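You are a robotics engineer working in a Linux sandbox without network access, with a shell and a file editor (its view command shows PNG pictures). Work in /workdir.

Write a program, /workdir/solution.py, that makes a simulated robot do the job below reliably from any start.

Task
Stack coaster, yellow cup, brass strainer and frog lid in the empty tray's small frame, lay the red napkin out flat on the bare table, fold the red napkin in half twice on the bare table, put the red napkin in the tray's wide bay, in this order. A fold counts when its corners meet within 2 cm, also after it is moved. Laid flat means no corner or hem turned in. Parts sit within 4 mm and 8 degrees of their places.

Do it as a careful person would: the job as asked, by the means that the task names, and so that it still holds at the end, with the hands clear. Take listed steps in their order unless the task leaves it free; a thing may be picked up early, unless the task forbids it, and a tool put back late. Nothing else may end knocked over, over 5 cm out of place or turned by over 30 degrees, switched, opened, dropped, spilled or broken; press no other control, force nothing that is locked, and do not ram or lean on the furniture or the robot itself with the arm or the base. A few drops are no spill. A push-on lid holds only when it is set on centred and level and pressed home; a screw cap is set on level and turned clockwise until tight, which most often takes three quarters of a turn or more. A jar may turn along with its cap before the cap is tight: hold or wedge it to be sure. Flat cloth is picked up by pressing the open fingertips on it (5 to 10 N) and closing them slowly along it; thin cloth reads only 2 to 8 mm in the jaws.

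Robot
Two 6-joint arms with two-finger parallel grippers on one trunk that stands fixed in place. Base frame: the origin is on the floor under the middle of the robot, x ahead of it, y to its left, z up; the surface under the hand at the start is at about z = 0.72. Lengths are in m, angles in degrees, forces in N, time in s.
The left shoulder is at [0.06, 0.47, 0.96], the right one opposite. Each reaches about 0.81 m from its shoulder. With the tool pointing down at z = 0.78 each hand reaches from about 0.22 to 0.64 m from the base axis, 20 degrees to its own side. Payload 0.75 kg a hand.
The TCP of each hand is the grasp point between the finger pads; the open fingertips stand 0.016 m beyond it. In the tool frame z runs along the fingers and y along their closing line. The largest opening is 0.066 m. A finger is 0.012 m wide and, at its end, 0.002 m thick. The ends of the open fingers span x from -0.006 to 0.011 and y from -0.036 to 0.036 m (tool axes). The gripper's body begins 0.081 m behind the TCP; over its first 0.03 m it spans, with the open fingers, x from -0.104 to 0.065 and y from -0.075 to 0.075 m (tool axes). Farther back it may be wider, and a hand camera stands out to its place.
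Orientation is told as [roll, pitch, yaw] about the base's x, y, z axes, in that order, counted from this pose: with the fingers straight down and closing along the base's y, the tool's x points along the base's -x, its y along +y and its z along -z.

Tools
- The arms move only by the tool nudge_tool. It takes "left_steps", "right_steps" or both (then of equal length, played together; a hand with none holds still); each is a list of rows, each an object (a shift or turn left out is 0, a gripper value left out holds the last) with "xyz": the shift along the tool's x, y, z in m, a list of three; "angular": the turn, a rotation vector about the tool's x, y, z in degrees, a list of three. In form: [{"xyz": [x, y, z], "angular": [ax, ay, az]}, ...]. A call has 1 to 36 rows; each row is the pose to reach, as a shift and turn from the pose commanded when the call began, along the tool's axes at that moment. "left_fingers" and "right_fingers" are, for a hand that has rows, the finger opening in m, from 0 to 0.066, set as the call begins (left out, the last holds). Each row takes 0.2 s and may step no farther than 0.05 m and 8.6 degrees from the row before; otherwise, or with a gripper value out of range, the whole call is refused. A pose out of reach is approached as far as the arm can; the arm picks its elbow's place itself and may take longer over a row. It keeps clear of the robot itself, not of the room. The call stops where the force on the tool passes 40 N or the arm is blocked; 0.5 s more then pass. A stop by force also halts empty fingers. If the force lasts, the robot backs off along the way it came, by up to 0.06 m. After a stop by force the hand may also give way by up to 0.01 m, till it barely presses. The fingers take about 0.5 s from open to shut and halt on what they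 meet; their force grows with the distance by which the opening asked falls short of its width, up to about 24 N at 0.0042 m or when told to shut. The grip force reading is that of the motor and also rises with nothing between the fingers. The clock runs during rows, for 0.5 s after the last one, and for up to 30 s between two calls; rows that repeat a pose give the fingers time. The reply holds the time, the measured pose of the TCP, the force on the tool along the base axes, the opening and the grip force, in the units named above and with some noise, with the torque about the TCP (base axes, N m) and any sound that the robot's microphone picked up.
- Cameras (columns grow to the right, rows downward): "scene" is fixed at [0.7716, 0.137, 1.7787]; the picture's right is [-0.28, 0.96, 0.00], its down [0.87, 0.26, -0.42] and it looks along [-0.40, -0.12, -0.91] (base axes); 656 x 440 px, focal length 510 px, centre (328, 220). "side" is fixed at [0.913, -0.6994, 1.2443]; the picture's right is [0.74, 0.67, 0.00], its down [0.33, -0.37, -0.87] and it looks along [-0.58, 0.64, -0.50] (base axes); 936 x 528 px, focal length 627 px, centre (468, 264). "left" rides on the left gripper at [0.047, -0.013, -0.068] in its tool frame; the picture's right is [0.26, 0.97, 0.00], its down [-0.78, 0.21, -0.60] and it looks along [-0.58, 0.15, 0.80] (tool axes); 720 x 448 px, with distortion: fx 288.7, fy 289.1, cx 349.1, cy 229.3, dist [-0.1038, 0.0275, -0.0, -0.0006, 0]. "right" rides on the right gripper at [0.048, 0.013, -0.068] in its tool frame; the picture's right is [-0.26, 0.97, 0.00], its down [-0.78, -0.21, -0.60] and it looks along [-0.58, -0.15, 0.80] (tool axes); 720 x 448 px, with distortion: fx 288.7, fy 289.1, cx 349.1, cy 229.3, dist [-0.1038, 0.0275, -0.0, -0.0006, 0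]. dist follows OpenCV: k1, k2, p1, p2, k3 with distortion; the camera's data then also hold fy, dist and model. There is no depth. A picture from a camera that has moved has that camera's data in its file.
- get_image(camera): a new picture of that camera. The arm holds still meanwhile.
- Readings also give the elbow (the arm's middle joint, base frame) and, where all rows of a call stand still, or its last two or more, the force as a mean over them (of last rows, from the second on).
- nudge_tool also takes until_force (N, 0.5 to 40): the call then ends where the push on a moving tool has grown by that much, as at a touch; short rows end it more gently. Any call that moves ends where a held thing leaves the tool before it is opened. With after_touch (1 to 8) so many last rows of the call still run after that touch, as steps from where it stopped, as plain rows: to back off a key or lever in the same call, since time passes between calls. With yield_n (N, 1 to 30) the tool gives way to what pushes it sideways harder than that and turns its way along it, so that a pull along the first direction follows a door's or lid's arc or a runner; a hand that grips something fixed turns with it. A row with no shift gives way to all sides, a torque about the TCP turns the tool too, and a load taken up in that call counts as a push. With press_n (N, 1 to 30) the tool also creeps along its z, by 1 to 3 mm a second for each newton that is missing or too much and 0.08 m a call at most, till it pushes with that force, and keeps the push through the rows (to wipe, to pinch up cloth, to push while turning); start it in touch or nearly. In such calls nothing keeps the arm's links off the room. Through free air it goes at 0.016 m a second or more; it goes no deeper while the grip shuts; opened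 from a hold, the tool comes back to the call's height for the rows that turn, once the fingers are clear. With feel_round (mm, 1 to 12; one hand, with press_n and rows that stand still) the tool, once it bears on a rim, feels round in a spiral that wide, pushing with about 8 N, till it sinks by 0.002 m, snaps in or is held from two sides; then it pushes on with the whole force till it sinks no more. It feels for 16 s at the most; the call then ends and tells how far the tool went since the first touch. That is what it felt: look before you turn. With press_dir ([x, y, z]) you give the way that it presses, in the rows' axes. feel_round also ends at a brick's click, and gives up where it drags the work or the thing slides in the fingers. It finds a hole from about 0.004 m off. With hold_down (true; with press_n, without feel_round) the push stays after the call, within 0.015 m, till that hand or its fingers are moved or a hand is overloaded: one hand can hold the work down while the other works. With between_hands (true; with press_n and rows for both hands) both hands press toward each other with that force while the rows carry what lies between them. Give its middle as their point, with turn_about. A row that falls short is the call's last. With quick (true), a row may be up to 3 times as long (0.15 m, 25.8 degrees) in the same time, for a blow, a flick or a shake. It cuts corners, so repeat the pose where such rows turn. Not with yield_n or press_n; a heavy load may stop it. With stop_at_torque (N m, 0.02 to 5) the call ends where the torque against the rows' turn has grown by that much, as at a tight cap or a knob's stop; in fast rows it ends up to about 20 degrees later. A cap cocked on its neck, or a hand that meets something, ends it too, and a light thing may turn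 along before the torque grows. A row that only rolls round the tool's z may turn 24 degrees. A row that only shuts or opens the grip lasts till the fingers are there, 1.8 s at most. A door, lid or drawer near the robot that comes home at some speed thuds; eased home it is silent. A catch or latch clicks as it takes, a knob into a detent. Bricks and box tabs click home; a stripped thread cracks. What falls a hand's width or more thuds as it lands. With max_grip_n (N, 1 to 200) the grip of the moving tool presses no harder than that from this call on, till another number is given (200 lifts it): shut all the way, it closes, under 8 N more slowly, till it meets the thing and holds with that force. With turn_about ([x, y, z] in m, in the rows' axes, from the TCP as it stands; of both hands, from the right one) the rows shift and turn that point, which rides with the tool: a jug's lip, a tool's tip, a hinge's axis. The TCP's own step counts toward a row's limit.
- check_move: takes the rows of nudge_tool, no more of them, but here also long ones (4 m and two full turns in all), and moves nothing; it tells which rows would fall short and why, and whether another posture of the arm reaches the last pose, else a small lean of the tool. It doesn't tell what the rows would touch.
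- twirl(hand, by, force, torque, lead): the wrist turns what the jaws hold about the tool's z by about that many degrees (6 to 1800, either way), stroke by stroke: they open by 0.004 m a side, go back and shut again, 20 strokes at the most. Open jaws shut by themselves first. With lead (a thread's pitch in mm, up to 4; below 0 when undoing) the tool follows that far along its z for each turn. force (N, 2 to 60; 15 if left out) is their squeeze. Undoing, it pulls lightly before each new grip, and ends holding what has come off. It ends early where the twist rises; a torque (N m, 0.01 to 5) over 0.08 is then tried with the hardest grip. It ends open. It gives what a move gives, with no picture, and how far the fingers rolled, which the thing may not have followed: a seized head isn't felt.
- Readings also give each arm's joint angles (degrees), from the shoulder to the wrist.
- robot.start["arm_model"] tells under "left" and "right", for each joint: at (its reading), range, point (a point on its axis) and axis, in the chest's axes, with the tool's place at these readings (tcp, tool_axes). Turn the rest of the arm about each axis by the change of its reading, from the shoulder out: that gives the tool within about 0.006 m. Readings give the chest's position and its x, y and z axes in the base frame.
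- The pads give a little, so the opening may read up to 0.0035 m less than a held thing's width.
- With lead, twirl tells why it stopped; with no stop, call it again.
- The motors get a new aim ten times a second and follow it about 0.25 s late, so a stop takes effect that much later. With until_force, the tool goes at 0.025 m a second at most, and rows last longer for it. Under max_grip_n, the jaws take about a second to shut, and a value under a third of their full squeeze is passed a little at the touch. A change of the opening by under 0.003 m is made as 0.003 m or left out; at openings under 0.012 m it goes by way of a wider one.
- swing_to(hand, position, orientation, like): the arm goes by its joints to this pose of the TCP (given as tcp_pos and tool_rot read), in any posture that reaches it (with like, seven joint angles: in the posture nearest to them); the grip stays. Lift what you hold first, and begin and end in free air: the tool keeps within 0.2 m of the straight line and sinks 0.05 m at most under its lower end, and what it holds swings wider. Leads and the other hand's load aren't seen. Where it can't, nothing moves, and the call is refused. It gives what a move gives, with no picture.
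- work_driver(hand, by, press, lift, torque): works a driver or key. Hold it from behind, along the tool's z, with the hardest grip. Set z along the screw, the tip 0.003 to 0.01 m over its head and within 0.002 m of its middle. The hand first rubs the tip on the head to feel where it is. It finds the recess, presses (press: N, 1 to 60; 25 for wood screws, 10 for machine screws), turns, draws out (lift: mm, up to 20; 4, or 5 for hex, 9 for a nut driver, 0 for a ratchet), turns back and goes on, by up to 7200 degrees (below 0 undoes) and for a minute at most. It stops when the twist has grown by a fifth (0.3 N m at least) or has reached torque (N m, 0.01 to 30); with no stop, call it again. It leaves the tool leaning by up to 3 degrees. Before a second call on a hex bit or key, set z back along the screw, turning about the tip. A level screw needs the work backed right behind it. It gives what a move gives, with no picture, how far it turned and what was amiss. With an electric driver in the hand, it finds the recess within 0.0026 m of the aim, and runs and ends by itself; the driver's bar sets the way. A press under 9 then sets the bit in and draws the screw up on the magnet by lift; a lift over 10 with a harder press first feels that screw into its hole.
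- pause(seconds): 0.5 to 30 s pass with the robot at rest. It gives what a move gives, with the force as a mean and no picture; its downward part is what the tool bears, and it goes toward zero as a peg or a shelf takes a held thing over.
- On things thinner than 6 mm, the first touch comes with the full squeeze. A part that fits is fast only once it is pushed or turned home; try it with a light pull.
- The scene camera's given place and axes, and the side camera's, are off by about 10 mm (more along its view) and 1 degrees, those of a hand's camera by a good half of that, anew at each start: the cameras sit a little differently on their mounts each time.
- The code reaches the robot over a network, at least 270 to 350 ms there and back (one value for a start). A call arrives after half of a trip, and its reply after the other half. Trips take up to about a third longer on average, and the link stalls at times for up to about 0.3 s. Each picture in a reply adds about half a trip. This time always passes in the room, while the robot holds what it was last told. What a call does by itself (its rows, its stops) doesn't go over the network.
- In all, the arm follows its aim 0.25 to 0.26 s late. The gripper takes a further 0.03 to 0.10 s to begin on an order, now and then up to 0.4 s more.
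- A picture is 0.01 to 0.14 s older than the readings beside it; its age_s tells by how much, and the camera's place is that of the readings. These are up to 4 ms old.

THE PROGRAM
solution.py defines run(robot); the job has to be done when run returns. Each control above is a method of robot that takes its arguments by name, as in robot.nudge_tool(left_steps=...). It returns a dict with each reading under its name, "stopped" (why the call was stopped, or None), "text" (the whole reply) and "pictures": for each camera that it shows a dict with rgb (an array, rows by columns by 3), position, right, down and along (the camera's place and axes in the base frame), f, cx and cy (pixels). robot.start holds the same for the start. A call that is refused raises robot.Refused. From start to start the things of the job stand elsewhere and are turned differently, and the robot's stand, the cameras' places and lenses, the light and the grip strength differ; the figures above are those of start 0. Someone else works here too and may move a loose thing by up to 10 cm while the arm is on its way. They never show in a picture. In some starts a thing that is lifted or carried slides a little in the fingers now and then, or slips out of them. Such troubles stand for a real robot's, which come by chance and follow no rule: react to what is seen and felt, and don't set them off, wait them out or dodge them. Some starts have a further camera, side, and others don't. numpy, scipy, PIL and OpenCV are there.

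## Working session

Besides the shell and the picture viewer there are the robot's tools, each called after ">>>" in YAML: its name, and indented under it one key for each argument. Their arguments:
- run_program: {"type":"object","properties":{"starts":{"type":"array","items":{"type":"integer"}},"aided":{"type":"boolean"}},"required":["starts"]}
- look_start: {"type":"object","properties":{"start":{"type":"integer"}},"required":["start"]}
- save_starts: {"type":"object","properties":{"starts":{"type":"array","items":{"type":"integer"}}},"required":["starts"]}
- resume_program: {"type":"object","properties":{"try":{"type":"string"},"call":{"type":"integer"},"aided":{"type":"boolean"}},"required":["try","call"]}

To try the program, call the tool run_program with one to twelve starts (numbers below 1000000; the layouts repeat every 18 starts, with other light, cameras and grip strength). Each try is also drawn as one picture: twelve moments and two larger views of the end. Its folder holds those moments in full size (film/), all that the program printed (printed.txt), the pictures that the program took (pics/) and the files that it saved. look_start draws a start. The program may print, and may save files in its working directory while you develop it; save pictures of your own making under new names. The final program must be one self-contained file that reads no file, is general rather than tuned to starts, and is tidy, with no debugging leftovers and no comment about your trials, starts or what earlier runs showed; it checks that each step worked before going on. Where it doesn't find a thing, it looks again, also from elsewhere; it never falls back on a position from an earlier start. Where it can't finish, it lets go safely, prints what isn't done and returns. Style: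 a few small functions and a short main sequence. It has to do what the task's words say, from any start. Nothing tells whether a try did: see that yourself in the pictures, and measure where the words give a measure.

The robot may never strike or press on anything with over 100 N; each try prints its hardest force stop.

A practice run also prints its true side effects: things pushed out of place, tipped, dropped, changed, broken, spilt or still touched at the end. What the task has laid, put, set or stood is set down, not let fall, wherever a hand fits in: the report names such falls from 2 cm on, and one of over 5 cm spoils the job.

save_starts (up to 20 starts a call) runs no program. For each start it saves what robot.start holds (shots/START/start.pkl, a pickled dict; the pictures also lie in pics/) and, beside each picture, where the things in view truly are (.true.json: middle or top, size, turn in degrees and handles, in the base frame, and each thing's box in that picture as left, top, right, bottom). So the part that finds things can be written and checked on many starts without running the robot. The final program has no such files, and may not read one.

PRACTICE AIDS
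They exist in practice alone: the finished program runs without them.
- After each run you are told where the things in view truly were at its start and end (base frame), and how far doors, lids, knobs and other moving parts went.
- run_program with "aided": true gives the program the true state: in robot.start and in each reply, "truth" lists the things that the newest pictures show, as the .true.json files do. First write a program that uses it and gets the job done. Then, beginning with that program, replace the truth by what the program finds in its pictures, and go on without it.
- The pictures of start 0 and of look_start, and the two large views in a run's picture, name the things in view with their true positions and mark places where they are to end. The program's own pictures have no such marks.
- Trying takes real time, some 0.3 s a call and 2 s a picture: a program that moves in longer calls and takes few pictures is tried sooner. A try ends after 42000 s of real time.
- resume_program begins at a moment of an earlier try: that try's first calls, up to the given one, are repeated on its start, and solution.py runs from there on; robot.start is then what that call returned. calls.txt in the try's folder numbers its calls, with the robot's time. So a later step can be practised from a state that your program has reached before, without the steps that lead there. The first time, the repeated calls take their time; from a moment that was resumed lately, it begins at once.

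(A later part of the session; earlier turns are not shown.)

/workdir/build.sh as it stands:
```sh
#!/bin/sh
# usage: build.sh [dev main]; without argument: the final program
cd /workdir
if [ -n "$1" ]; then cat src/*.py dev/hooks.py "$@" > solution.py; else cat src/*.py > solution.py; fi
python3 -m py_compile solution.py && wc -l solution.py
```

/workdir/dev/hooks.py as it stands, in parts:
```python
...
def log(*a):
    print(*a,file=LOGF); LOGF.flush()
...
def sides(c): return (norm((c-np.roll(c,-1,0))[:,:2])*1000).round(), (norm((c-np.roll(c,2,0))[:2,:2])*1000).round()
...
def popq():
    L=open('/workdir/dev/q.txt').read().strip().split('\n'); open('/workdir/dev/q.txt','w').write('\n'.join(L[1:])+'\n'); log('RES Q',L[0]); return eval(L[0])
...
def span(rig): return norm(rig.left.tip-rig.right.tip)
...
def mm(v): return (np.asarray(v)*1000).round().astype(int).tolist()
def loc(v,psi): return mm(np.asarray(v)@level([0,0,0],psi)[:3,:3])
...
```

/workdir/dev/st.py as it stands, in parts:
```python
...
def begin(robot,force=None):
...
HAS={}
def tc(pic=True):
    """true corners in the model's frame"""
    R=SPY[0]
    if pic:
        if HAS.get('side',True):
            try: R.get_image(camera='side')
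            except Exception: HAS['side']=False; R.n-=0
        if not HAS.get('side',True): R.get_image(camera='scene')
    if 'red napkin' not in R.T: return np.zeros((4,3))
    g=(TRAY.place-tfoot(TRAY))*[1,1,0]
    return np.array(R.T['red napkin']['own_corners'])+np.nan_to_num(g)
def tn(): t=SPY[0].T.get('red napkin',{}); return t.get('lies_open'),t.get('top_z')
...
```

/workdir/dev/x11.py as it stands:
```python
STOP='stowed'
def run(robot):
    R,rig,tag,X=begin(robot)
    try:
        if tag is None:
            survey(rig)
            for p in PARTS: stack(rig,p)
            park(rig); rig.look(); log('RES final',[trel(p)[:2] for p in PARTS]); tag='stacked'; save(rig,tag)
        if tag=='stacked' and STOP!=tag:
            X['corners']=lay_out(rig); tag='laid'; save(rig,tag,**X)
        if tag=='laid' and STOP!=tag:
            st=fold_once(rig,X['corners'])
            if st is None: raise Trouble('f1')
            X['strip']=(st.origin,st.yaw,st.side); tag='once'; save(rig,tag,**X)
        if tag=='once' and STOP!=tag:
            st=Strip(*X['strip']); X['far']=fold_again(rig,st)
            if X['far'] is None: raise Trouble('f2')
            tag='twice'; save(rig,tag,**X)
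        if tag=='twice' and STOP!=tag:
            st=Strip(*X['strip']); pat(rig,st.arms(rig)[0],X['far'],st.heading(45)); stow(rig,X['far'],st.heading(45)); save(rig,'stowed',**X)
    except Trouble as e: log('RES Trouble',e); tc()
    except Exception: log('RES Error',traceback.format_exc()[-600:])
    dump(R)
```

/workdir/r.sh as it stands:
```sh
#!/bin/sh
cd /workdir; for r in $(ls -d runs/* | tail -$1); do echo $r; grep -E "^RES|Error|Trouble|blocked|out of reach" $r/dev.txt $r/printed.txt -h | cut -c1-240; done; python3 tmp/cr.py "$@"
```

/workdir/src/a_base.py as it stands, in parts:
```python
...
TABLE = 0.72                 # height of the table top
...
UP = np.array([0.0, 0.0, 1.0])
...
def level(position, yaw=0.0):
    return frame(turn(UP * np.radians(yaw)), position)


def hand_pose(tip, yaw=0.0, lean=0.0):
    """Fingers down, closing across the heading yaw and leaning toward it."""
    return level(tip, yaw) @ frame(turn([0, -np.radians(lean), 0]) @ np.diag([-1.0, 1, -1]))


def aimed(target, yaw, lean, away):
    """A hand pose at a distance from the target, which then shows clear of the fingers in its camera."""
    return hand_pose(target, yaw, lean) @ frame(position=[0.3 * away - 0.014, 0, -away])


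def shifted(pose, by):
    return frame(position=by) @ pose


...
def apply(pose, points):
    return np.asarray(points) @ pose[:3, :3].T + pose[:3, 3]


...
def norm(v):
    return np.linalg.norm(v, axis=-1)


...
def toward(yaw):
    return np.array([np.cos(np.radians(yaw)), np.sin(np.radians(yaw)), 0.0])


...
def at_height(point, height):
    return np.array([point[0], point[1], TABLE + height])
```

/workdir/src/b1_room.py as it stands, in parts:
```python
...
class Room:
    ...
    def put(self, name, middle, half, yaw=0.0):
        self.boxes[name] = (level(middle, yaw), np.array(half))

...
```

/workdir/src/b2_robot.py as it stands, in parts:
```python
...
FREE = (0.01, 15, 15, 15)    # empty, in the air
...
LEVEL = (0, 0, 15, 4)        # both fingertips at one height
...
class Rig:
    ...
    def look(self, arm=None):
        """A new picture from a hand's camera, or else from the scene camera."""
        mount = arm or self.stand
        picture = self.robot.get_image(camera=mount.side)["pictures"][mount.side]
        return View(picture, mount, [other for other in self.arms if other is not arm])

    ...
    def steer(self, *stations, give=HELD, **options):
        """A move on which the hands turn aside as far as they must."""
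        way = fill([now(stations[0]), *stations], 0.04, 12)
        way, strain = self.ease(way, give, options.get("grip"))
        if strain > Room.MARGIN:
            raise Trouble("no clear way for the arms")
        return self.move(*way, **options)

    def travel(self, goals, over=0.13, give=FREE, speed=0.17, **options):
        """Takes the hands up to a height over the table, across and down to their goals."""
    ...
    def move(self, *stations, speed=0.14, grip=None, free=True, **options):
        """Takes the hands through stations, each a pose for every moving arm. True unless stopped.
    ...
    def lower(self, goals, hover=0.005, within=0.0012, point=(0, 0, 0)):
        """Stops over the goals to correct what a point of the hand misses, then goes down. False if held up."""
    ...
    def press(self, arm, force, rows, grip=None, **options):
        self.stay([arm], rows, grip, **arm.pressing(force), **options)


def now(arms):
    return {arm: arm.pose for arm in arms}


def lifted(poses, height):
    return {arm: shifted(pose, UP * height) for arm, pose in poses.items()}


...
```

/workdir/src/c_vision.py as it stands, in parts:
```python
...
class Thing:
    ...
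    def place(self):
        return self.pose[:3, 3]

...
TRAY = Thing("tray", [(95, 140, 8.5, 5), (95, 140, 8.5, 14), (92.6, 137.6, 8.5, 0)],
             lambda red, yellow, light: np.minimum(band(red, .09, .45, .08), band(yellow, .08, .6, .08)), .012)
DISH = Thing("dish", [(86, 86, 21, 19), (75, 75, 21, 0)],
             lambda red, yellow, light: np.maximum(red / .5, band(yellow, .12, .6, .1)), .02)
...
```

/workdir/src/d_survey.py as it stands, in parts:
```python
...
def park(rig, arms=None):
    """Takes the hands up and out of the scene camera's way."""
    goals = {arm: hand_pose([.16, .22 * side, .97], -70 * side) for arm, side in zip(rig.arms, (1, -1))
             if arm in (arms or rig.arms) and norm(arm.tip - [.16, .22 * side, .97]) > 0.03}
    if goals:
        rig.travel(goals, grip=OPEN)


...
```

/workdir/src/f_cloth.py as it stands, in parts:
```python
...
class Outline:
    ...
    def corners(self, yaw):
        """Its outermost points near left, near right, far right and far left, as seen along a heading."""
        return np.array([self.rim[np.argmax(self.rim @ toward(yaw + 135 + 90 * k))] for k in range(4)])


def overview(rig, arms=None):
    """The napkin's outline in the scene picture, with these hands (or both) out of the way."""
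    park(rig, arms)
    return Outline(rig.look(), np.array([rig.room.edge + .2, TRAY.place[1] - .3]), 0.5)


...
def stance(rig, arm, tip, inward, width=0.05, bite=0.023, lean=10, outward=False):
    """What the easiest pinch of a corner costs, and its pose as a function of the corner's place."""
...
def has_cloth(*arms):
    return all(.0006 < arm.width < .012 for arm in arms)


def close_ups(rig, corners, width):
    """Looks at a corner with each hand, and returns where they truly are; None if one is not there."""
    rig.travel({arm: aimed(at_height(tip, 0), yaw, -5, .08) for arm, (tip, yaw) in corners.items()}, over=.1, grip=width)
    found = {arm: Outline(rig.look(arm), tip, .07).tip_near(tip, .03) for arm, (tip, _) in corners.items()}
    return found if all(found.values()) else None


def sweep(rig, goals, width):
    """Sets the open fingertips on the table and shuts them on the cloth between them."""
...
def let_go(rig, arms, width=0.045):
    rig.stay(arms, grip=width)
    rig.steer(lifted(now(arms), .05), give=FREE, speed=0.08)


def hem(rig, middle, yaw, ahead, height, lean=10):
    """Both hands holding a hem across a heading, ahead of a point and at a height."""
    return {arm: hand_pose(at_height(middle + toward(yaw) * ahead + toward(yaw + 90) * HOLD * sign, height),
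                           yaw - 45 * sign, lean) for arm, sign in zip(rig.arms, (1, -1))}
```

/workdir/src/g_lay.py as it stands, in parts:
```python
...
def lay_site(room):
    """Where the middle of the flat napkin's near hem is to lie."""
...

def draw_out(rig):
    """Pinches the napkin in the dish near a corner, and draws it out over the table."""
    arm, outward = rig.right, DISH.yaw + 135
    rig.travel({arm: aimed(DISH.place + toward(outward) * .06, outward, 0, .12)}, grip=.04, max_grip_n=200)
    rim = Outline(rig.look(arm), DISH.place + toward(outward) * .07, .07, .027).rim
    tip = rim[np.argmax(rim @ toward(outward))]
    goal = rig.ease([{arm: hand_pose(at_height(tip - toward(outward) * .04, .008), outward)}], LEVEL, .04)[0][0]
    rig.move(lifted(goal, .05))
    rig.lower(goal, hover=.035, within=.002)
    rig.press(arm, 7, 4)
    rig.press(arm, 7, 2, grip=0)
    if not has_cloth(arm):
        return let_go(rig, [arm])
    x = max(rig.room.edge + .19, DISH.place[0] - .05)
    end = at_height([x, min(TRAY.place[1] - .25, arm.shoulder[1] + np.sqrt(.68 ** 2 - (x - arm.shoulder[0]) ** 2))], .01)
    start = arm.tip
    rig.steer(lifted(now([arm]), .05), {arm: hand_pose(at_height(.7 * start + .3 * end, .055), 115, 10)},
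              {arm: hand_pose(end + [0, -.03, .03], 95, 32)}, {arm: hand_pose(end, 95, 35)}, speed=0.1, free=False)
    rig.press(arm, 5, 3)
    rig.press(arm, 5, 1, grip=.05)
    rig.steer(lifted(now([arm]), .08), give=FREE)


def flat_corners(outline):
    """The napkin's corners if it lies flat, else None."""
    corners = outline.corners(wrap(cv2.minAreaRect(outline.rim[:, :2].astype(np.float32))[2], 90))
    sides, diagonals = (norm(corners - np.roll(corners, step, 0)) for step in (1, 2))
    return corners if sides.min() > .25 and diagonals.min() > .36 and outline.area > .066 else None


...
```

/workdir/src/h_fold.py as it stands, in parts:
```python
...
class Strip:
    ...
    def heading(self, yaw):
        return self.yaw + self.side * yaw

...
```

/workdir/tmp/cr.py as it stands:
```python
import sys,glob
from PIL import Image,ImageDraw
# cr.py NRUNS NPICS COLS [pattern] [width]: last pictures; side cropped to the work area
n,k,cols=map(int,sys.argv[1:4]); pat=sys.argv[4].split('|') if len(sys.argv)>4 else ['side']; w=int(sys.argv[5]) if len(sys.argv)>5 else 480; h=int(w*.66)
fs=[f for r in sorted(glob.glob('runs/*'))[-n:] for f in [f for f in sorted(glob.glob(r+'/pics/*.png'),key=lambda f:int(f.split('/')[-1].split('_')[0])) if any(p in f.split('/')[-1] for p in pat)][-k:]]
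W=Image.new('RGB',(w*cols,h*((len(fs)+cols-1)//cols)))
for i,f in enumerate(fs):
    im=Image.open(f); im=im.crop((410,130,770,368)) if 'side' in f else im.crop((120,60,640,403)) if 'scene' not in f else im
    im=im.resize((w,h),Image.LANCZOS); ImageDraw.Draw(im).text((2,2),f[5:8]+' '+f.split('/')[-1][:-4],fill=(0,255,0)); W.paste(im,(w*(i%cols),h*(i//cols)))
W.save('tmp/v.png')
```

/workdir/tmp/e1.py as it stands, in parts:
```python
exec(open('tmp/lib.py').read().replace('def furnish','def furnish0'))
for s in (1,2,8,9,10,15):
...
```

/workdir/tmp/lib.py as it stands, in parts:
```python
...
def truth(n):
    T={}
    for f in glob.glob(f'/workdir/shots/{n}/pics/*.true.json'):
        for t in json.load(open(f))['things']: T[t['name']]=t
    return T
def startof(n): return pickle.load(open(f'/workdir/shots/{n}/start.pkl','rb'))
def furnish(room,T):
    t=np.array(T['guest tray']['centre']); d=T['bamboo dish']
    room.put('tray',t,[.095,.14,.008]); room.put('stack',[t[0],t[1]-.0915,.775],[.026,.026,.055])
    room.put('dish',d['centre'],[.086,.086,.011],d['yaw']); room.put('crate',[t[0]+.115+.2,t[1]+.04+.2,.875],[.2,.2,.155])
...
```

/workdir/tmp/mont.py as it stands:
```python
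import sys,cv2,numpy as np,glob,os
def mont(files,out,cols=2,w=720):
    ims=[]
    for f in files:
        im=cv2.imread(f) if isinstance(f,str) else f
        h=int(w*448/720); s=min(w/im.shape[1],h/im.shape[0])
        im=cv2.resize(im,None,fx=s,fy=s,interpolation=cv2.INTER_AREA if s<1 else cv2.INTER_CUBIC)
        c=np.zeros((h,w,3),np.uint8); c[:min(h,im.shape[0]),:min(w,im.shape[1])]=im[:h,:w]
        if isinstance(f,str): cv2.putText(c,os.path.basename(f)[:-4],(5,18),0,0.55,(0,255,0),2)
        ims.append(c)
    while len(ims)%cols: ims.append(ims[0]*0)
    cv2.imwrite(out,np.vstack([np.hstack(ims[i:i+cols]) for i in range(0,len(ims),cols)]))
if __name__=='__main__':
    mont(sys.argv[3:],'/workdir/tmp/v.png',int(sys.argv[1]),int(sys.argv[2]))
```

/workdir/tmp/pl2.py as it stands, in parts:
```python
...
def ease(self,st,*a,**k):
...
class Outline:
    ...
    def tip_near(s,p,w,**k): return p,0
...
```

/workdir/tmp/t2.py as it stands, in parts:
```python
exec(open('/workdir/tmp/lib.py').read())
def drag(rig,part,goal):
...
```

View /workdir/tmp/v.png

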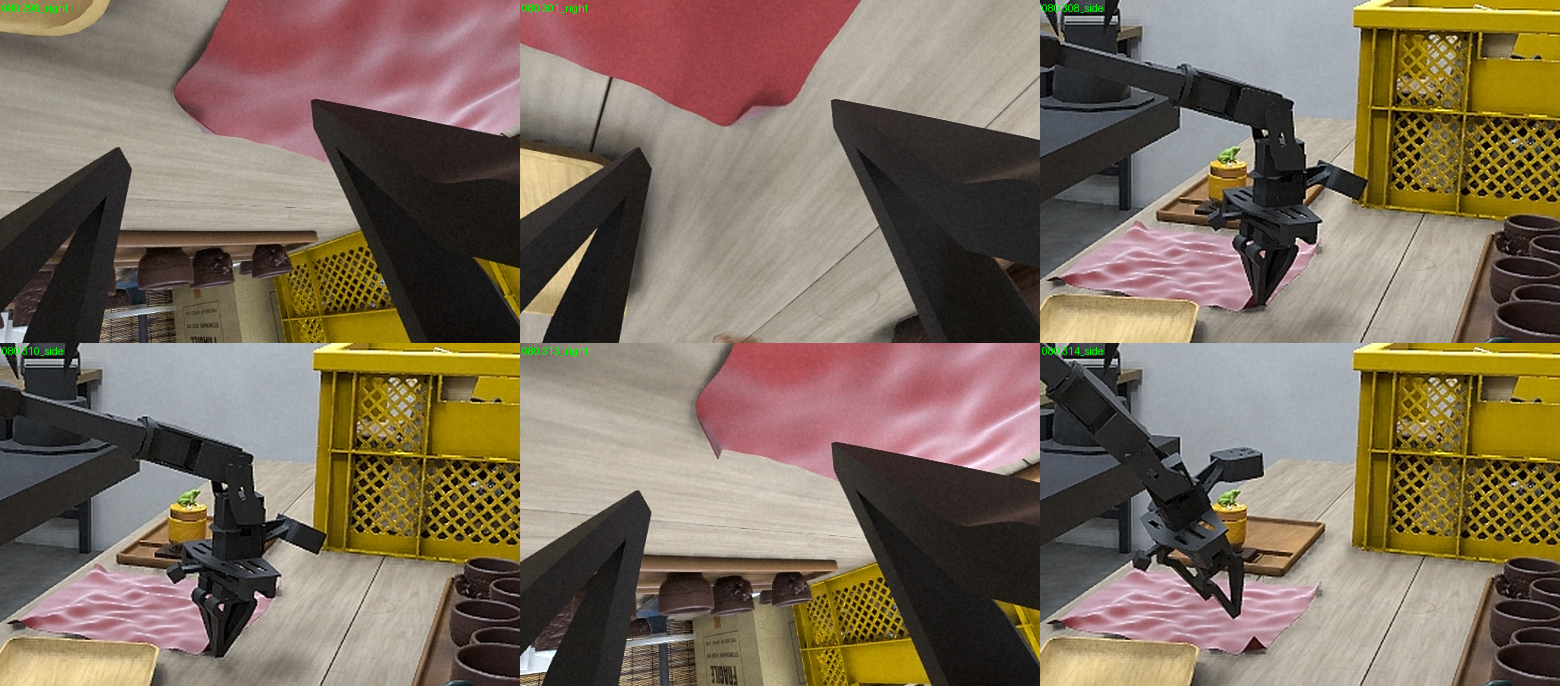

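```bash
cd /workdir
python3 - <<'E'
exec(open('/workdir/tmp/lib.py').read().replace('def furnish','def furnish0'))
for n in range(18):
    T=truth(n); d=T['bamboo dish']; c=np.array(T['red napkin']['own_corners']); D=level([*d['centre'][:2],TABLE],d['yaw']+90)
    print(n,T['guest tray']['centre'][:2],d['centre'][:2],round(d['yaw']+90),'FL reach',round(norm((c[3]-[.06,-.47,0])[:2]),3), (apply(np.linalg.inv(D),c)*1000).round().astype(int).tolist() if n<3 else '')
E
ls runs/079_start1/pics/25[0-9]*; python3 tmp/mont.py 2 780 runs/079_start1/pics/25[0-9]_right.png $(ls runs/074_start1/pics/0[0-9][0-9]_right.png | sed -n '6,8p')
```

```text
0 [0.385, 0.32] [0.401, -0.297] 4 FL reach 0.479 [[-78, 75, 29], [-83, -62, 28], [75, -73, 5], [71, 77, 10]]
1 [0.385, 0.32] [0.41, -0.265] 13 FL reach 0.499 [[-78, 75, 29], [-83, -63, 28], [74, -75, 5], [71, 76, 10]]
2 [0.485, 0.37] [0.53, -0.273] 7 FL reach 0.601 [[-78, 75, 29], [-83, -62, 28], [75, -74, 5], [71, 77, 10]]
3 [0.435, 0.37] [0.471, -0.211] 8 FL reach 0.583 
4 [0.385, 0.32] [0.427, -0.33] -11 FL reach 0.494 
5 [0.385, 0.42] [0.419, -0.262] -7 FL reach 0.517 
6 [0.335, 0.32] [0.421, -0.285] 10 FL reach 0.498 
runs/079_start1/pics/250_scene.json
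runs/079_start1/pics/250_scene.png
runs/079_start1/pics/252_right.json
runs/079_start1/pics/252_right.pngTraceback (most recent call last):
  File "<stdin>", line 4, in <module>
KeyError: 'guest tray'
```

View /workdir/tmp/v.png

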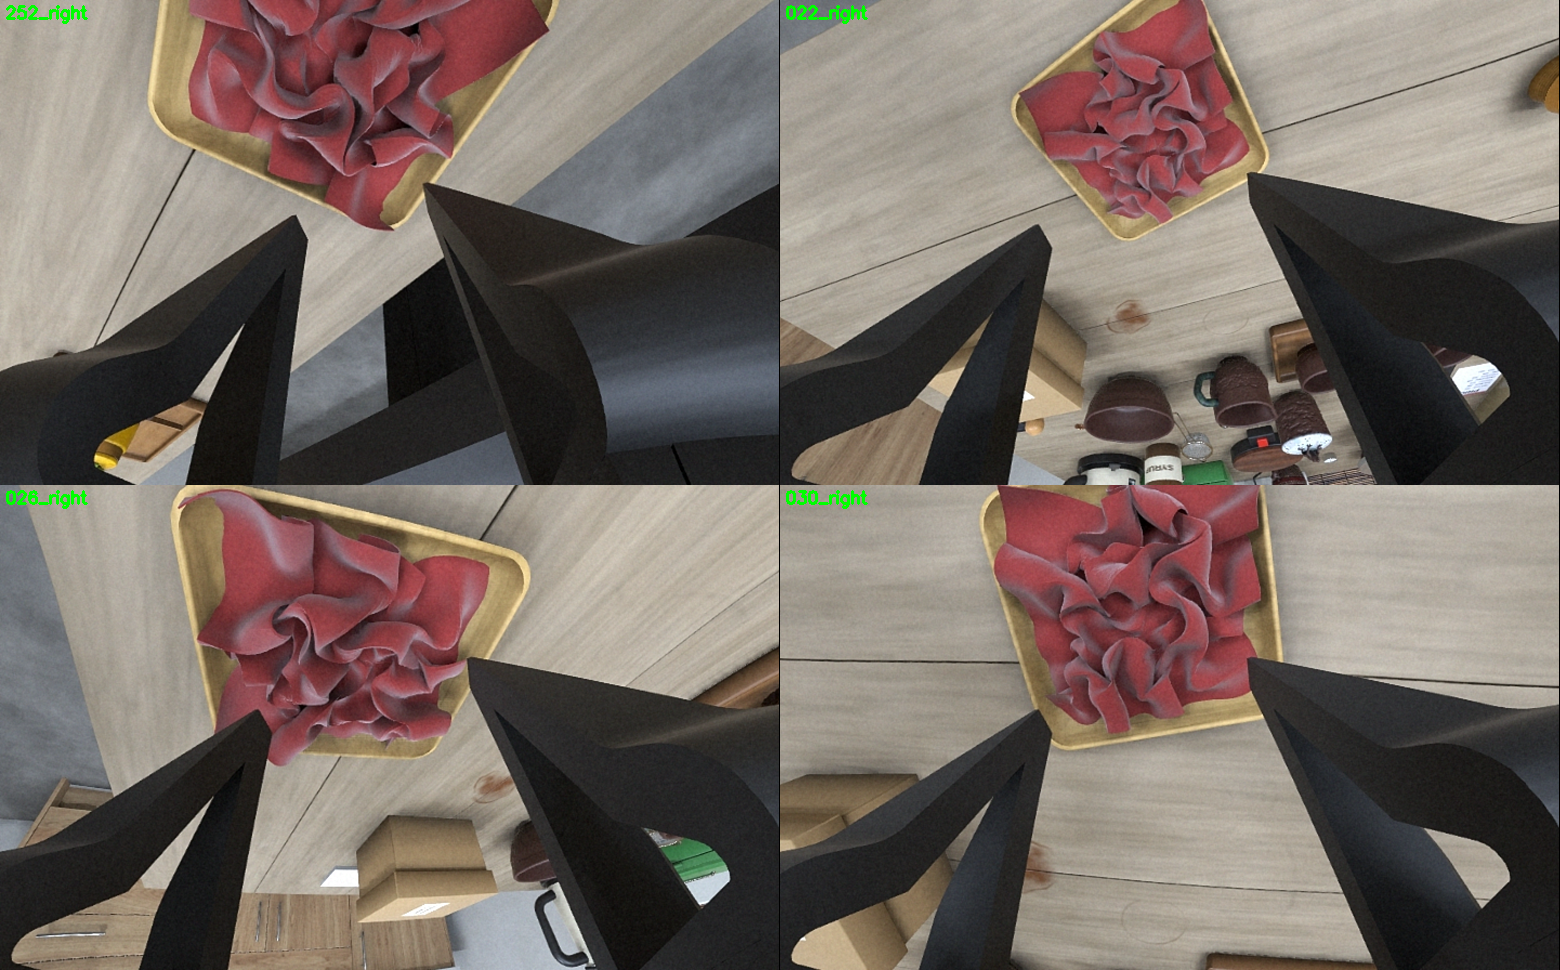

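```bash
cd /workdir && python3 - <<'E'
p='src/g_lay.py'; s=open(p).read()
old=s[s.index('def draw_out'):s.index('def flat_corners')]
new='''def draw_out(rig):
    """Pinches the napkin in the dish near a corner, and draws it out over the table."""
    arm, outward = rig.right, DISH.yaw + 45
    rig.travel({arm: aimed(DISH.place + toward(outward) * .07, outward, 0, .12)}, grip=.036, max_grip_n=200)
    rim = Outline(rig.look(arm), DISH.place + toward(outward) * .07, .07, .012).rim
    tip = rim[np.argmax(rim @ toward(outward))]
    goal = rig.ease([{arm: hand_pose(at_height(tip - toward(outward) * .032, .008), outward)}], LEVEL, .036)[0][0]
    rig.move(lifted(goal, .05))
    rig.lower(goal, hover=.035, within=.002)
    rig.press(arm, 7, 4)
    rig.press(arm, 7, 2, grip=0)
    if not has_cloth(arm):
        return let_go(rig, [arm])
    x = max(rig.room.edge + .22, DISH.place[0] - .02)
    end = at_height([x, min(TRAY.place[1] - .25, arm.shoulder[1] + np.sqrt(.68 ** 2 - (x - arm.shoulder[0]) ** 2))], .01)
    start = arm.tip
    rig.steer(lifted(now([arm]), .05), {arm: hand_pose(at_height(.7 * start + .3 * end, .055), 65, 10)},
              {arm: hand_pose(end + [0, -.03, .03], 70, 32)}, {arm: hand_pose(end, 70, 35)}, speed=0.1, free=False)
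    rig.press(arm, 5, 3)
    rig.press(arm, 5, 1, grip=.05)
    rig.steer(lifted(now([arm]), .08), give=FREE)


'''
open('bak/g_lay_NL.py','w').write(s)
open(p,'w').write(s.replace(old,new))
E
./build.sh dev/st.py dev/log1.py dev/x11.py
```

```text
1683 solution.py
```

>>> resume_program:
  try: "runs/074_start1"
  call: 211
  aided: true

```text
start 1: the program ran to its end; ended at 468 s after 44 calls; force stops 0; side effects: none; picture: runs/081_start1/film.png
truly, at the start (base frame, m): wooden coaster middle [0.575, 0.3, 0.728], turned -81.0 degrees; yellow guest cup middle [0.564, 0.192, 0.745], turned -87.0 degrees; brass strainer middle [0.48, 0.098, 0.736], turned -136.0 degrees; frog lid middle [0.374, 0.106, 0.737], turned -177.0 degrees; red napkin middle [0.407, -0.265, 0.738], its own corners [[0.317, -0.209, 0.749], [0.343, -0.345, 0.748], [0.499, -0.321, 0.725], [0.462, -0.175, 0.73]], 31% lying open; bare table top [0.493, 0.04, 0.72], turned -90.0 degrees; tray's wide bay top [0.385, 0.364, 0.726], turned -90.0 degrees; bamboo dish middle [0.41, -0.265, 0.731], turned -77.0 degrees; guest tray middle [0.385, 0.32, 0.728], turned -90.0 degrees; spare wooden slat middle [0.692, 0.385, 0.886], turned -90.0 degrees; white tea cup middle [0.702, 0.458, 0.872], turned 145.0 degrees
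truly, at the end (base frame, m): wooden coaster middle [0.384, 0.22, 0.734], turned -90.0 degrees; yellow guest cup middle [0.385, 0.22, 0.765], turned -167.0 degrees; brass strainer middle [0.386, 0.221, 0.784], turned -131.0 degrees; frog lid middle [0.386, 0.222, 0.811], turned -155.0 degrees; red napkin middle [0.447, -0.067, 0.729], its own corners [[0.41, -0.127, 0.721], [0.349, -0.218, 0.742], [0.523, -0.151, 0.721], [0.475, 0.103, 0.722]], 62% lying open; bare table top [0.493, 0.04, 0.72], turned -90.0 degrees; tray's wide bay top [0.385, 0.36, 0.726], turned -90.0 degrees; bamboo dish middle [0.41, -0.265, 0.731], turned -77.0 degrees; guest tray middle [0.385, 0.316, 0.728], turned -90.0 degrees
```

```bash
cd /workdir; ./r.sh 1 16 4 'side' 400 | grep -v overview
```

```text
runs/081_start1
RES draw [[414, -122, 721], [353, -213, 742], [527, -146, 721], [479, 108, 722]] (0.62, 0.747)
RES  close None
RES  close None
RES  close None
RES  close None
RES  close None
RES lay_out Trouble the napkin does not lie flat
RES Trouble the napkin does not lie flat
```

View /workdir/tmp/v.png

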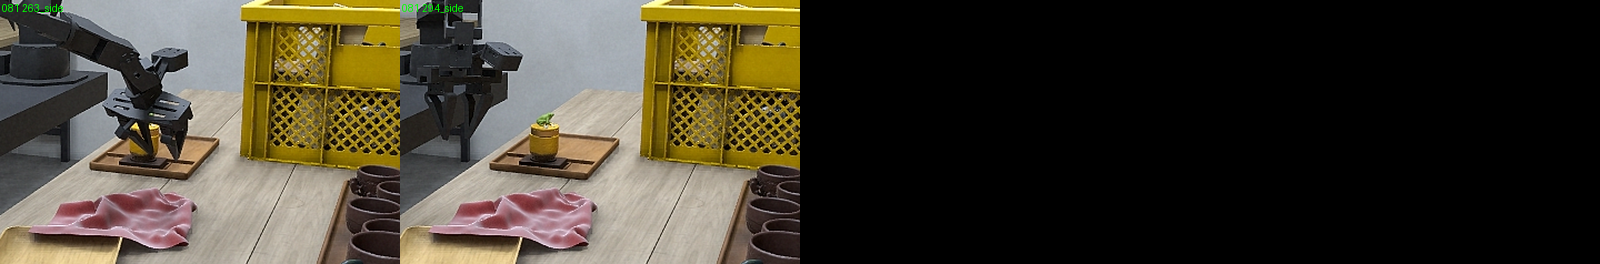

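```bash
cd /workdir && cp bak/g_lay_NL.py src/g_lay.py && cat > dev/x12.py <<'E'
def dish_pinch(rig):
    arm, outward = rig.right, DISH.yaw + 135
    rig.travel({arm: aimed(DISH.place + toward(outward) * .06, outward, 0, .12)}, grip=.04, max_grip_n=200)
    rim = Outline(rig.look(arm), DISH.place + toward(outward) * .07, .07, .027).rim
    tip = rim[np.argmax(rim @ toward(outward))]
    goal = rig.ease([{arm: hand_pose(at_height(tip - toward(outward) * .04, .008), outward)}], LEVEL, .04)[0][0]
    rig.move(lifted(goal, .05)); rig.lower(goal, hover=.035, within=.002); rig.press(arm, 7, 4); rig.press(arm, 7, 2, grip=0)
def run(robot):
    R,rig,tag,X=begin(robot,'362.0'); A=rig.right; q=popq()
    try:
        dish_pinch(rig); s=A.tip
        for way in q['ways']:
            rig.steer(*[{A:hand_pose(at_height([x,y],z),h,l)} for x,y,z,h,l in way],speed=q.get('v',.1),free=False); c=tc(); log('RES way',mm(c),tn())
        rig.press(A,5,3); rig.press(A,5,1,grip=.05); rig.steer(lifted(now([A]),.08),give=FREE); park(rig); c=tc(); rig.look(); log('RES end',mm(c),tn())
    except Trouble as e: log('RES Trouble',e); tc()
    except Exception: log('RES Error',traceback.format_exc()[-600:])
E
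cat > dev/q.txt <<'E'
dict(ways=[[(.36,-.23,.12,140,0),(.38,-.2,.24,125,0)],[(.41,-.08,.2,110,10)],[(.43,0,.11,100,25),(.44,.045,.04,95,32),(.44,.07,.01,95,35)]])
dict(ways=[[(.34,-.21,.07,140,0),(.27,-.12,.12,130,0)],[(.28,-.02,.1,115,10)],[(.38,.04,.06,100,25),(.43,.055,.04,95,32),(.44,.07,.01,95,35)]])
E
./build.sh dev/st.py dev/x12.py
```

```text
1636 solution.py
```

>>> resume_program:
  try: "runs/074_start1"
  call: 211
  aided: true

```text
start 1: the program ran to its end; ended at 405 s after 20 calls; force stops 0; side effects: none; picture: runs/082_start1/film.png
truly, at the start (base frame, m): wooden coaster middle [0.575, 0.3, 0.728], turned -81.0 degrees; yellow guest cup middle [0.564, 0.192, 0.745], turned -87.0 degrees; brass strainer middle [0.48, 0.098, 0.736], turned -136.0 degrees; frog lid middle [0.374, 0.106, 0.737], turned -177.0 degrees; red napkin middle [0.407, -0.265, 0.738], its own corners [[0.317, -0.209, 0.749], [0.343, -0.345, 0.748], [0.499, -0.321, 0.725], [0.462, -0.175, 0.73]], 31% lying open; bare table top [0.493, 0.04, 0.72], turned -90.0 degrees; tray's wide bay top [0.385, 0.364, 0.726], turned -90.0 degrees; bamboo dish middle [0.41, -0.265, 0.731], turned -77.0 degrees; guest tray middle [0.385, 0.32, 0.728], turned -90.0 degrees; spare wooden slat middle [0.692, 0.385, 0.886], turned -90.0 degrees; white tea cup middle [0.702, 0.458, 0.872], turned 145.0 degrees
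truly, at the end (base frame, m): wooden coaster middle [0.384, 0.22, 0.734], turned -90.0 degrees; yellow guest cup middle [0.385, 0.22, 0.765], turned -167.0 degrees; brass strainer middle [0.386, 0.221, 0.784], turned -131.0 degrees; frog lid middle [0.386, 0.222, 0.811], turned -155.0 degrees; red napkin middle [0.417, -0.085, 0.729], its own corners [[0.425, 0.11, 0.741], [0.353, -0.147, 0.721], [0.418, -0.262, 0.725], [0.411, -0.08, 0.722]], 51% lying open; bare table top [0.493, 0.04, 0.72], turned -90.0 degrees; tray's wide bay top [0.385, 0.36, 0.726], turned -90.0 degrees; guest tray middle [0.385, 0.316, 0.728], turned -90.0 degrees; bamboo dish middle [0.41, -0.265, 0.731], turned -77.0 degrees
```

>>> resume_program:
  try: "runs/074_start1"
  call: 211
  aided: true

```text
start 1: the program ran to its end; ended at 401 s after 21 calls; force stops 0; side effects: none; picture: runs/083_start1/film.png
truly, at the start (base frame, m): wooden coaster middle [0.575, 0.3, 0.728], turned -81.0 degrees; yellow guest cup middle [0.564, 0.192, 0.745], turned -87.0 degrees; brass strainer middle [0.48, 0.098, 0.736], turned -136.0 degrees; frog lid middle [0.374, 0.106, 0.737], turned -177.0 degrees; red napkin middle [0.407, -0.265, 0.738], its own corners [[0.317, -0.209, 0.749], [0.343, -0.345, 0.748], [0.499, -0.321, 0.725], [0.462, -0.175, 0.73]], 31% lying open; bare table top [0.493, 0.04, 0.72], turned -90.0 degrees; tray's wide bay top [0.385, 0.364, 0.726], turned -90.0 degrees; bamboo dish middle [0.41, -0.265, 0.731], turned -77.0 degrees; guest tray middle [0.385, 0.32, 0.728], turned -90.0 degrees; spare wooden slat middle [0.692, 0.385, 0.886], turned -90.0 degrees; white tea cup middle [0.702, 0.458, 0.872], turned 145.0 degrees
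truly, at the end (base frame, m): wooden coaster middle [0.384, 0.22, 0.734], turned -90.0 degrees; yellow guest cup middle [0.385, 0.22, 0.765], turned -167.0 degrees; brass strainer middle [0.386, 0.221, 0.784], turned -131.0 degrees; frog lid middle [0.386, 0.222, 0.811], turned -155.0 degrees; red napkin middle [0.375, -0.049, 0.73], its own corners [[0.428, 0.1, 0.755], [0.278, -0.079, 0.721], [0.339, -0.194, 0.721], [0.399, -0.134, 0.721]], 42% lying open; bare table top [0.493, 0.04, 0.72], turned -90.0 degrees; tray's wide bay top [0.385, 0.36, 0.726], turned -90.0 degrees; guest tray middle [0.385, 0.316, 0.728], turned -90.0 degrees; bamboo dish middle [0.41, -0.265, 0.731], turned -77.0 degrees
```

```bash
cd /workdir; sed -i 's/(410,130,770,368)/(370,170,700,388)/' tmp/cr.py; ./r.sh 2 5 5 'side|scene' 320 | grep -v "RES Q"
```

```text
runs/082_start1
RES way [[350, -204, 984], [340, -201, 725], [503, -316, 726], [344, -172, 748]] (0.24, 0.984)
RES way [[383, -85, 943], [346, -206, 734], [469, -311, 725], [407, -114, 721]] (0.3, 0.943)
RES way [[417, 58, 758], [356, -153, 720], [426, -263, 725], [411, -83, 722]] (0.45, 0.758)
RES end [[429, 115, 741], [357, -142, 721], [422, -257, 725], [415, -75, 722]] (0.51, 0.747)
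runs/083_start1
RES way [[251, -112, 877], [307, -270, 749], [455, -257, 725], [430, -181, 728]] (0.27, 0.877)
RES way [[265, -14, 858], [282, -190, 720], [401, -235, 725], [398, -145, 721]] (0.31, 0.858)
RES way [[431, 63, 772], [282, -75, 721], [342, -189, 721], [403, -130, 721]] (0.39, 0.772)
RES end [[432, 105, 755], [282, -74, 721], [343, -189, 721], [403, -129, 721]] (0.42, 0.756)
```

View /workdir/tmp/v.png

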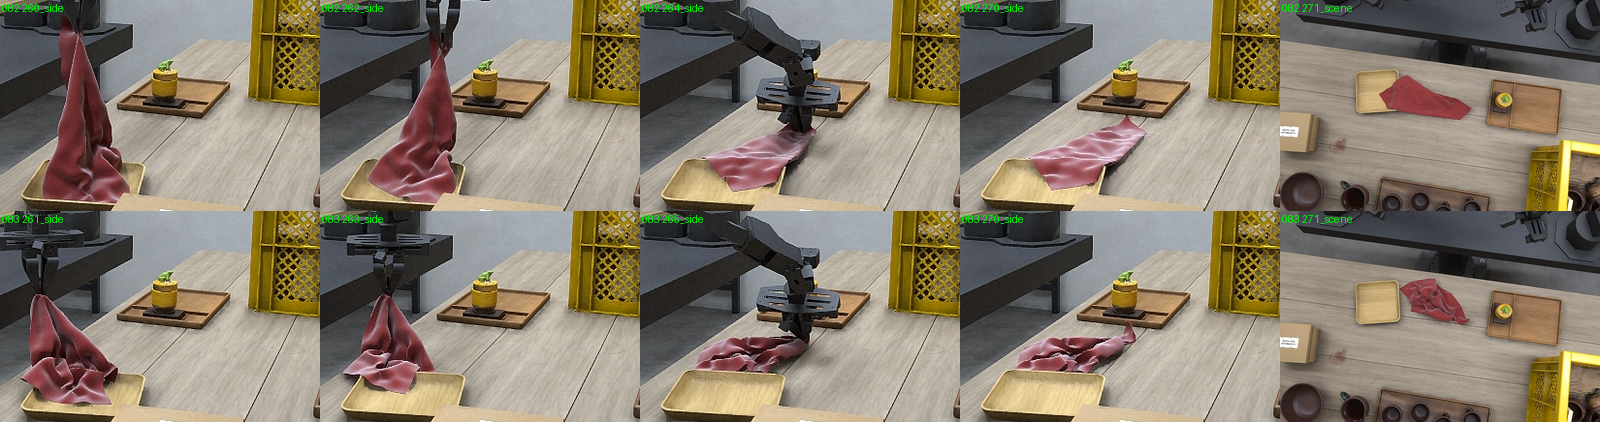

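```bash
cd /workdir
cat > dev/x12.py <<'E'
def run(robot):
    R,rig,tag,X=begin(robot,'362.0'); L,A=rig.arms
    try:
        site=lay_site(rig.room); o=overview(rig); c=tc(False); t1,t2=o.tip_near(c[1],.03),o.tip_near(c[2],.03)
        rig.room.put("dish", DISH.place + UP * .003, [*DISH.half, .003], DISH.yaw)
        found=close_ups(rig,{L:(t1[0],t1[1])},.05); sweep(rig,{L:stance(rig,L,*found[L])[1](found[L][0])},.05)
        found=close_ups(rig,{A:(t2[0],t2[1])},.05); sweep(rig,{A:shifted(stance(rig,A,*found[A])[1](found[A][0]),UP*.004)},.05)
        S=now(rig.arms); mid=(L.tip+A.tip)/2; yaw=heading(L.tip-A.tip)-90; log('RES yaw',yaw,span(rig))
        rig.steer(lifted(S,.05),hem(rig,mid,yaw,.04,.16),speed=.1,free=False); c=tc(); log('RES up',mm(c))
        rig.steer(hem(rig,mid,yaw*.7,.08,.31),free=False); c=tc(); log('RES up',mm(c))
        rig.steer(hem(rig, site, 0, .2, .31, 35), hem(rig, site, 0, .295, .30, 45), give=(0.003, 15, 20, 15), free=False); tc()
        rig.steer(*[hem(rig, site, 0, *station) for station in ((.29, .245, 45), (.205, .215, 35), (.125, .16, 20),(.055, .08), (.012, .025))],give=(0.002, 15, 20, 15), speed=0.1, free=False)
        rig.steer(hem(rig, site, 0, .002, .006), speed=0.06, free=False); let_go(rig,rig.arms); overview(rig); c=tc(); log('RES end',mm(c),sides(c),tn())
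    except Trouble as e: log('RES Trouble',e); tc()
    except Exception: log('RES Error',traceback.format_exc()[-600:])
E
./build.sh dev/st.py dev/log1.py dev/x12.py; grep "^#22[3-7]" runs/079_start1/dev.txt | cut -c1-80
```

```text
1675 solution.py
#223 t=388.8 rt=78 4 {} r:[0.439, 0.0518, 0.8105][-1.8, -34.5, 98.2] F[1.5, 1.9,
#224 pic {'camera': 'side'}
#225 t=395.6 rt=83 27 {'right_fingers': 0.066} r:[0.1589, -0.2314, 0.9901][-1.1,
#226 pic {'camera': 'scene'}
#227 t=401.6 rt=88 22 {'left_fingers': 0.05} l:[0.2628, -0.0562, 0.8174][-3.1, 6
```

>>> resume_program:
  try: "runs/079_start1"
  call: 224
  aided: true

```text
start 1: the program ran to its end; ended at 452 s after 32 calls; force stops 0; side effects: none; picture: runs/084_start1/film.png
truly, at the start (base frame, m): wooden coaster middle [0.575, 0.3, 0.728], turned -81.0 degrees; yellow guest cup middle [0.564, 0.192, 0.745], turned -87.0 degrees; brass strainer middle [0.48, 0.098, 0.736], turned -136.0 degrees; frog lid middle [0.374, 0.106, 0.737], turned -177.0 degrees; red napkin middle [0.407, -0.265, 0.738], its own corners [[0.317, -0.209, 0.749], [0.343, -0.345, 0.748], [0.499, -0.321, 0.725], [0.462, -0.175, 0.73]], 31% lying open; bare table top [0.493, 0.04, 0.72], turned -90.0 degrees; tray's wide bay top [0.385, 0.364, 0.726], turned -90.0 degrees; bamboo dish middle [0.41, -0.265, 0.731], turned -77.0 degrees; guest tray middle [0.385, 0.32, 0.728], turned -90.0 degrees; spare wooden slat middle [0.692, 0.385, 0.886], turned -90.0 degrees; white tea cup middle [0.702, 0.458, 0.872], turned 145.0 degrees
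truly, at the end (base frame, m): wooden coaster middle [0.384, 0.22, 0.734], turned -90.0 degrees; yellow guest cup middle [0.385, 0.22, 0.765], turned -167.0 degrees; brass strainer middle [0.386, 0.221, 0.784], turned -131.0 degrees; frog lid middle [0.386, 0.222, 0.811], turned -155.0 degrees; red napkin middle [0.391, 0.006, 0.722], its own corners [[0.523, 0.152, 0.731], [0.264, 0.113, 0.726], [0.261, -0.13, 0.729], [0.515, -0.111, 0.74]], 96% lying open; bare table top [0.493, 0.04, 0.72], turned -90.0 degrees; tray's wide bay top [0.385, 0.36, 0.726], turned -90.0 degrees; guest tray middle [0.385, 0.316, 0.728], turned -90.0 degrees; bamboo dish middle [0.428, -0.265, 0.731], turned -78.0 degrees
```

```bash
cd /workdir; ./r.sh 1 6 3 'side' 520 | grep -v "RES Q"
```

```text
runs/084_start1
RES  overview area 0.0503 tips [(2, [4, 2], 88), (3, [92, -34], 175), (3, [92, -28], -175), (0, [3, -2], -95), (1, [6, -1], -7)] (0.7, 0.75)
RES  close [('l', 1, [3, -1, 2], -4)]
RES  sweep True [('l', 0.0017, 'hd-4 t10>-4', [2, -5, -1], [[22, 0, -5]])]
RES  close [('r', 2, [6, 3, -2], 91)]
RES  sweep True [('r', 0.002, 'hd-269 t10>91', [4, 3, -4], [[12, 7, -18]])]
RES yaw 43.5488195756181 0.22948265691516737
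RES up [[426, 95, 731], [294, -29, 868], [470, -219, 887], [449, -135, 721]]
RES up [[399, 4, 761], [358, 2, 1019], [489, -222, 1036], [531, -210, 810]]
RES  overview area 0.0699 tips [(2, [5, 0], 56), (0, [0, -2], -130)] (0.96, 0.74)
RES end [[527, 157, 731], [268, 118, 726], [265, -125, 729], [519, -106, 740]] (array([262., 243., 255., 263.]), array([385., 336.])) (0.96, 0.74)
```

View /workdir/tmp/v.png

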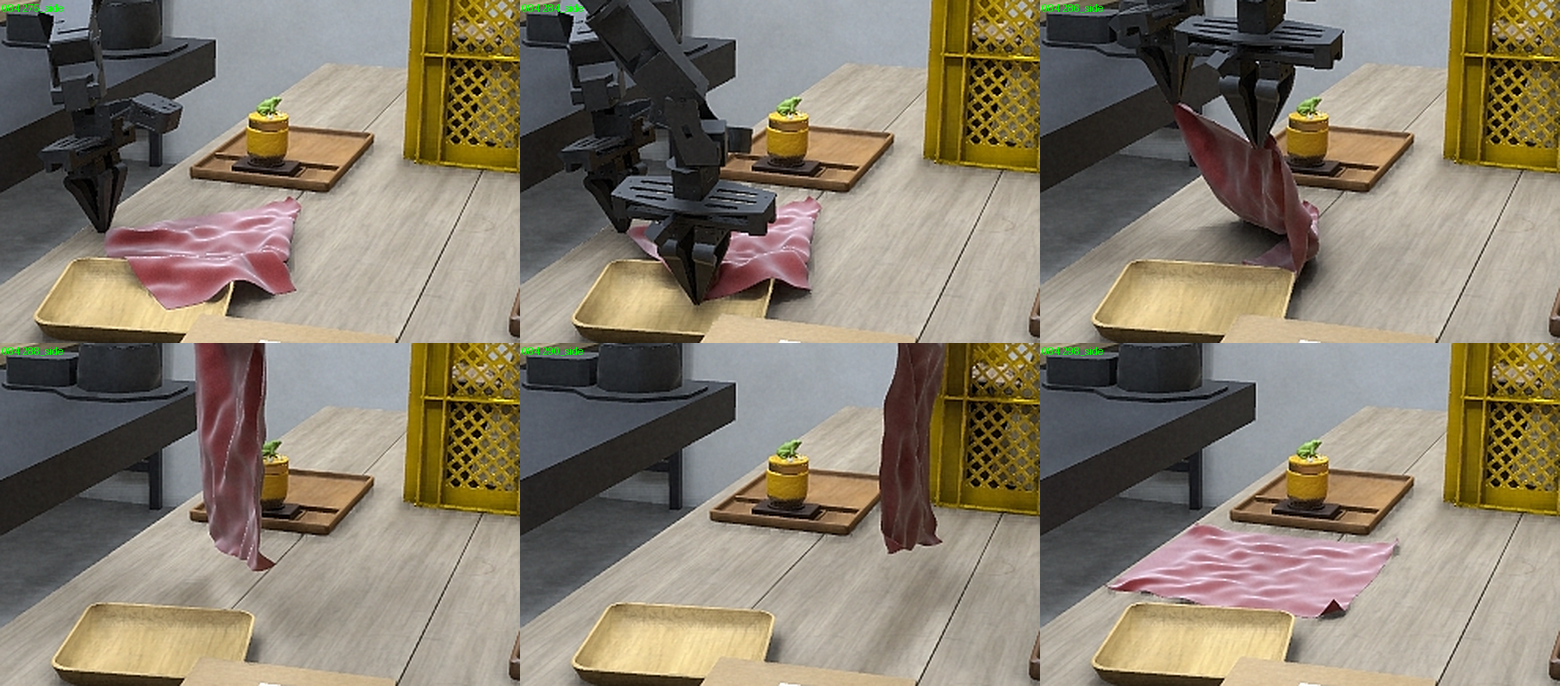

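```bash
cd /workdir && cat > dev/x12.py <<'E'
def run(robot):
    R,rig,tag,X=begin(robot,'362.0'); A=rig.right
    try:
        park(rig); c=tc(); tip=c[3]; out=-45; log('RES c',mm(c)); d=toward(out); P=lambda s,z:{A:hand_pose(at_height(tip+d*s,z),out+90,0)}
        rig.travel(P(-.025,.04),grip=0.0)
        for s,rows in ((.018,3),(.024,3),(.024,36),(.024,36)):
            rig.steer(P(-.02,.04),P(-.02,.012),speed=.08); rig.move(P(s-.01,.008),P(s,.006),speed=.04,free=False)
            rig.press(A,5,rows); c=tc(); log('RES pressed',loc(c[3]-tip,out),loc(A.tip-tip,out),A.tip[2])
            if rows>30 and HAS.get('again'):
                for _ in range(3): rig.press(A,8,36)
            HAS['again']=rows>30
            rig.steer(lifted(now([A]),.04)); c=tc(); log('RES after',loc(c[3]-tip,out),c[3][2],sides(c),tn())
    except Trouble as e: log('RES Trouble',e); tc()
    except Exception: log('RES Error',traceback.format_exc()[-600:])
E
./build.sh dev/st.py dev/x12.py
```

```text
1634 solution.py
```

>>> resume_program:
  try: "runs/079_start1"
  call: 252
  aided: true

```text
start 1: the program ran to its end; ended at 526 s after 29 calls; force stops 0; side effects: none; picture: runs/085_start1/film.png
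truly, at the start (base frame, m): wooden coaster middle [0.575, 0.3, 0.728], turned -81.0 degrees; yellow guest cup middle [0.564, 0.192, 0.745], turned -87.0 degrees; brass strainer middle [0.48, 0.098, 0.736], turned -136.0 degrees; frog lid middle [0.374, 0.106, 0.737], turned -177.0 degrees; red napkin middle [0.407, -0.265, 0.738], its own corners [[0.317, -0.209, 0.749], [0.343, -0.345, 0.748], [0.499, -0.321, 0.725], [0.462, -0.175, 0.73]], 31% lying open; bare table top [0.493, 0.04, 0.72], turned -90.0 degrees; tray's wide bay top [0.385, 0.364, 0.726], turned -90.0 degrees; bamboo dish middle [0.41, -0.265, 0.731], turned -77.0 degrees; guest tray middle [0.385, 0.32, 0.728], turned -90.0 degrees; spare wooden slat middle [0.692, 0.385, 0.886], turned -90.0 degrees; white tea cup middle [0.702, 0.458, 0.872], turned 145.0 degrees
truly, at the end (base frame, m): wooden coaster middle [0.384, 0.22, 0.734], turned -90.0 degrees; yellow guest cup middle [0.385, 0.22, 0.765], turned -167.0 degrees; brass strainer middle [0.386, 0.221, 0.784], turned -131.0 degrees; frog lid middle [0.386, 0.222, 0.811], turned -155.0 degrees; red napkin middle [0.403, 0.007, 0.722], its own corners [[0.538, 0.146, 0.732], [0.276, 0.125, 0.725], [0.268, -0.128, 0.726], [0.529, -0.124, 0.735]], 95% lying open; bare table top [0.493, 0.04, 0.72], turned -90.0 degrees; tray's wide bay top [0.385, 0.36, 0.726], turned -90.0 degrees; bamboo dish middle [0.41, -0.265, 0.731], turned -77.0 degrees; moss-glazed tasting cup middle [0.799, -0.031, 0.754], turned 150.0 degrees; black tasting cup middle [0.824, -0.13, 0.756], turned 125.0 degrees; wooden tea tray middle [0.815, 0.015, 0.73], turned -91.0 degrees; tea serving jug middle [0.813, -0.269, 0.764], turned -130.0 degrees; pitted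 tasting cup middle [0.827, 0.057, 0.756], turned 175.0 degrees; guest tray middle [0.385, 0.316, 0.728], turned -90.0 degrees; white-rimmed tasting cup middle [0.795, 0.153, 0.754], turned -160.0 degrees; tea scale tare button middle [0.924, -0.005, 0.739], slid to -0.0 (shut 0.0, open 0.002)
truly, parts that move: tea scale tare button slides from 0 (shut) to 2 (open) mm: -0 at the start, -0 to -0 on the way, -0 at the end
```

```bash
cd /workdir; ./r.sh 1 1 3 'side' 520 | grep -v "RES Q"
```

```text
runs/085_start1
RES c [[542, 151, 732], [280, 130, 725], [272, -123, 726], [516, -103, 737]]
RES pressed [30, 1, -11] [17, 2, -17] 0.7197576097905416
RES after [21, 0, 0] 0.737 (array([263., 253., 259., 269.]), array([385., 353.])) (0.95, 0.737)
RES pressed [29, 1, -17] [25, 2, -19] 0.7184835520547157
RES after [23, 0, -2] 0.735 (array([263., 253., 260., 270.]), array([385., 354.])) (0.95, 0.735)
RES pressed [30, 3, -17] [26, 5, -19] 0.718293017427485
RES after [23, 1, -1] 0.736 (array([263., 253., 261., 270.]), array([385., 355.])) (0.95, 0.736)
RES pressed [30, 4, -17] [26, 7, -18] 0.7185144334767655
RES after [23, 1, -2] 0.735 (array([263., 253., 261., 270.]), array([385., 355.])) (0.95, 0.735)
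```

```bash
cd /workdir
sed -i "s/R,rig,tag,X=begin(robot)/R,rig,tag,X=begin(robot,FORCE)/; s/^STOP='stowed'/STOP='stowed'; FORCE='362.0'/" dev/x11.py; ./build.sh dev/st.py dev/log1.py dev/x11.py
```

```text
1683 solution.py
```

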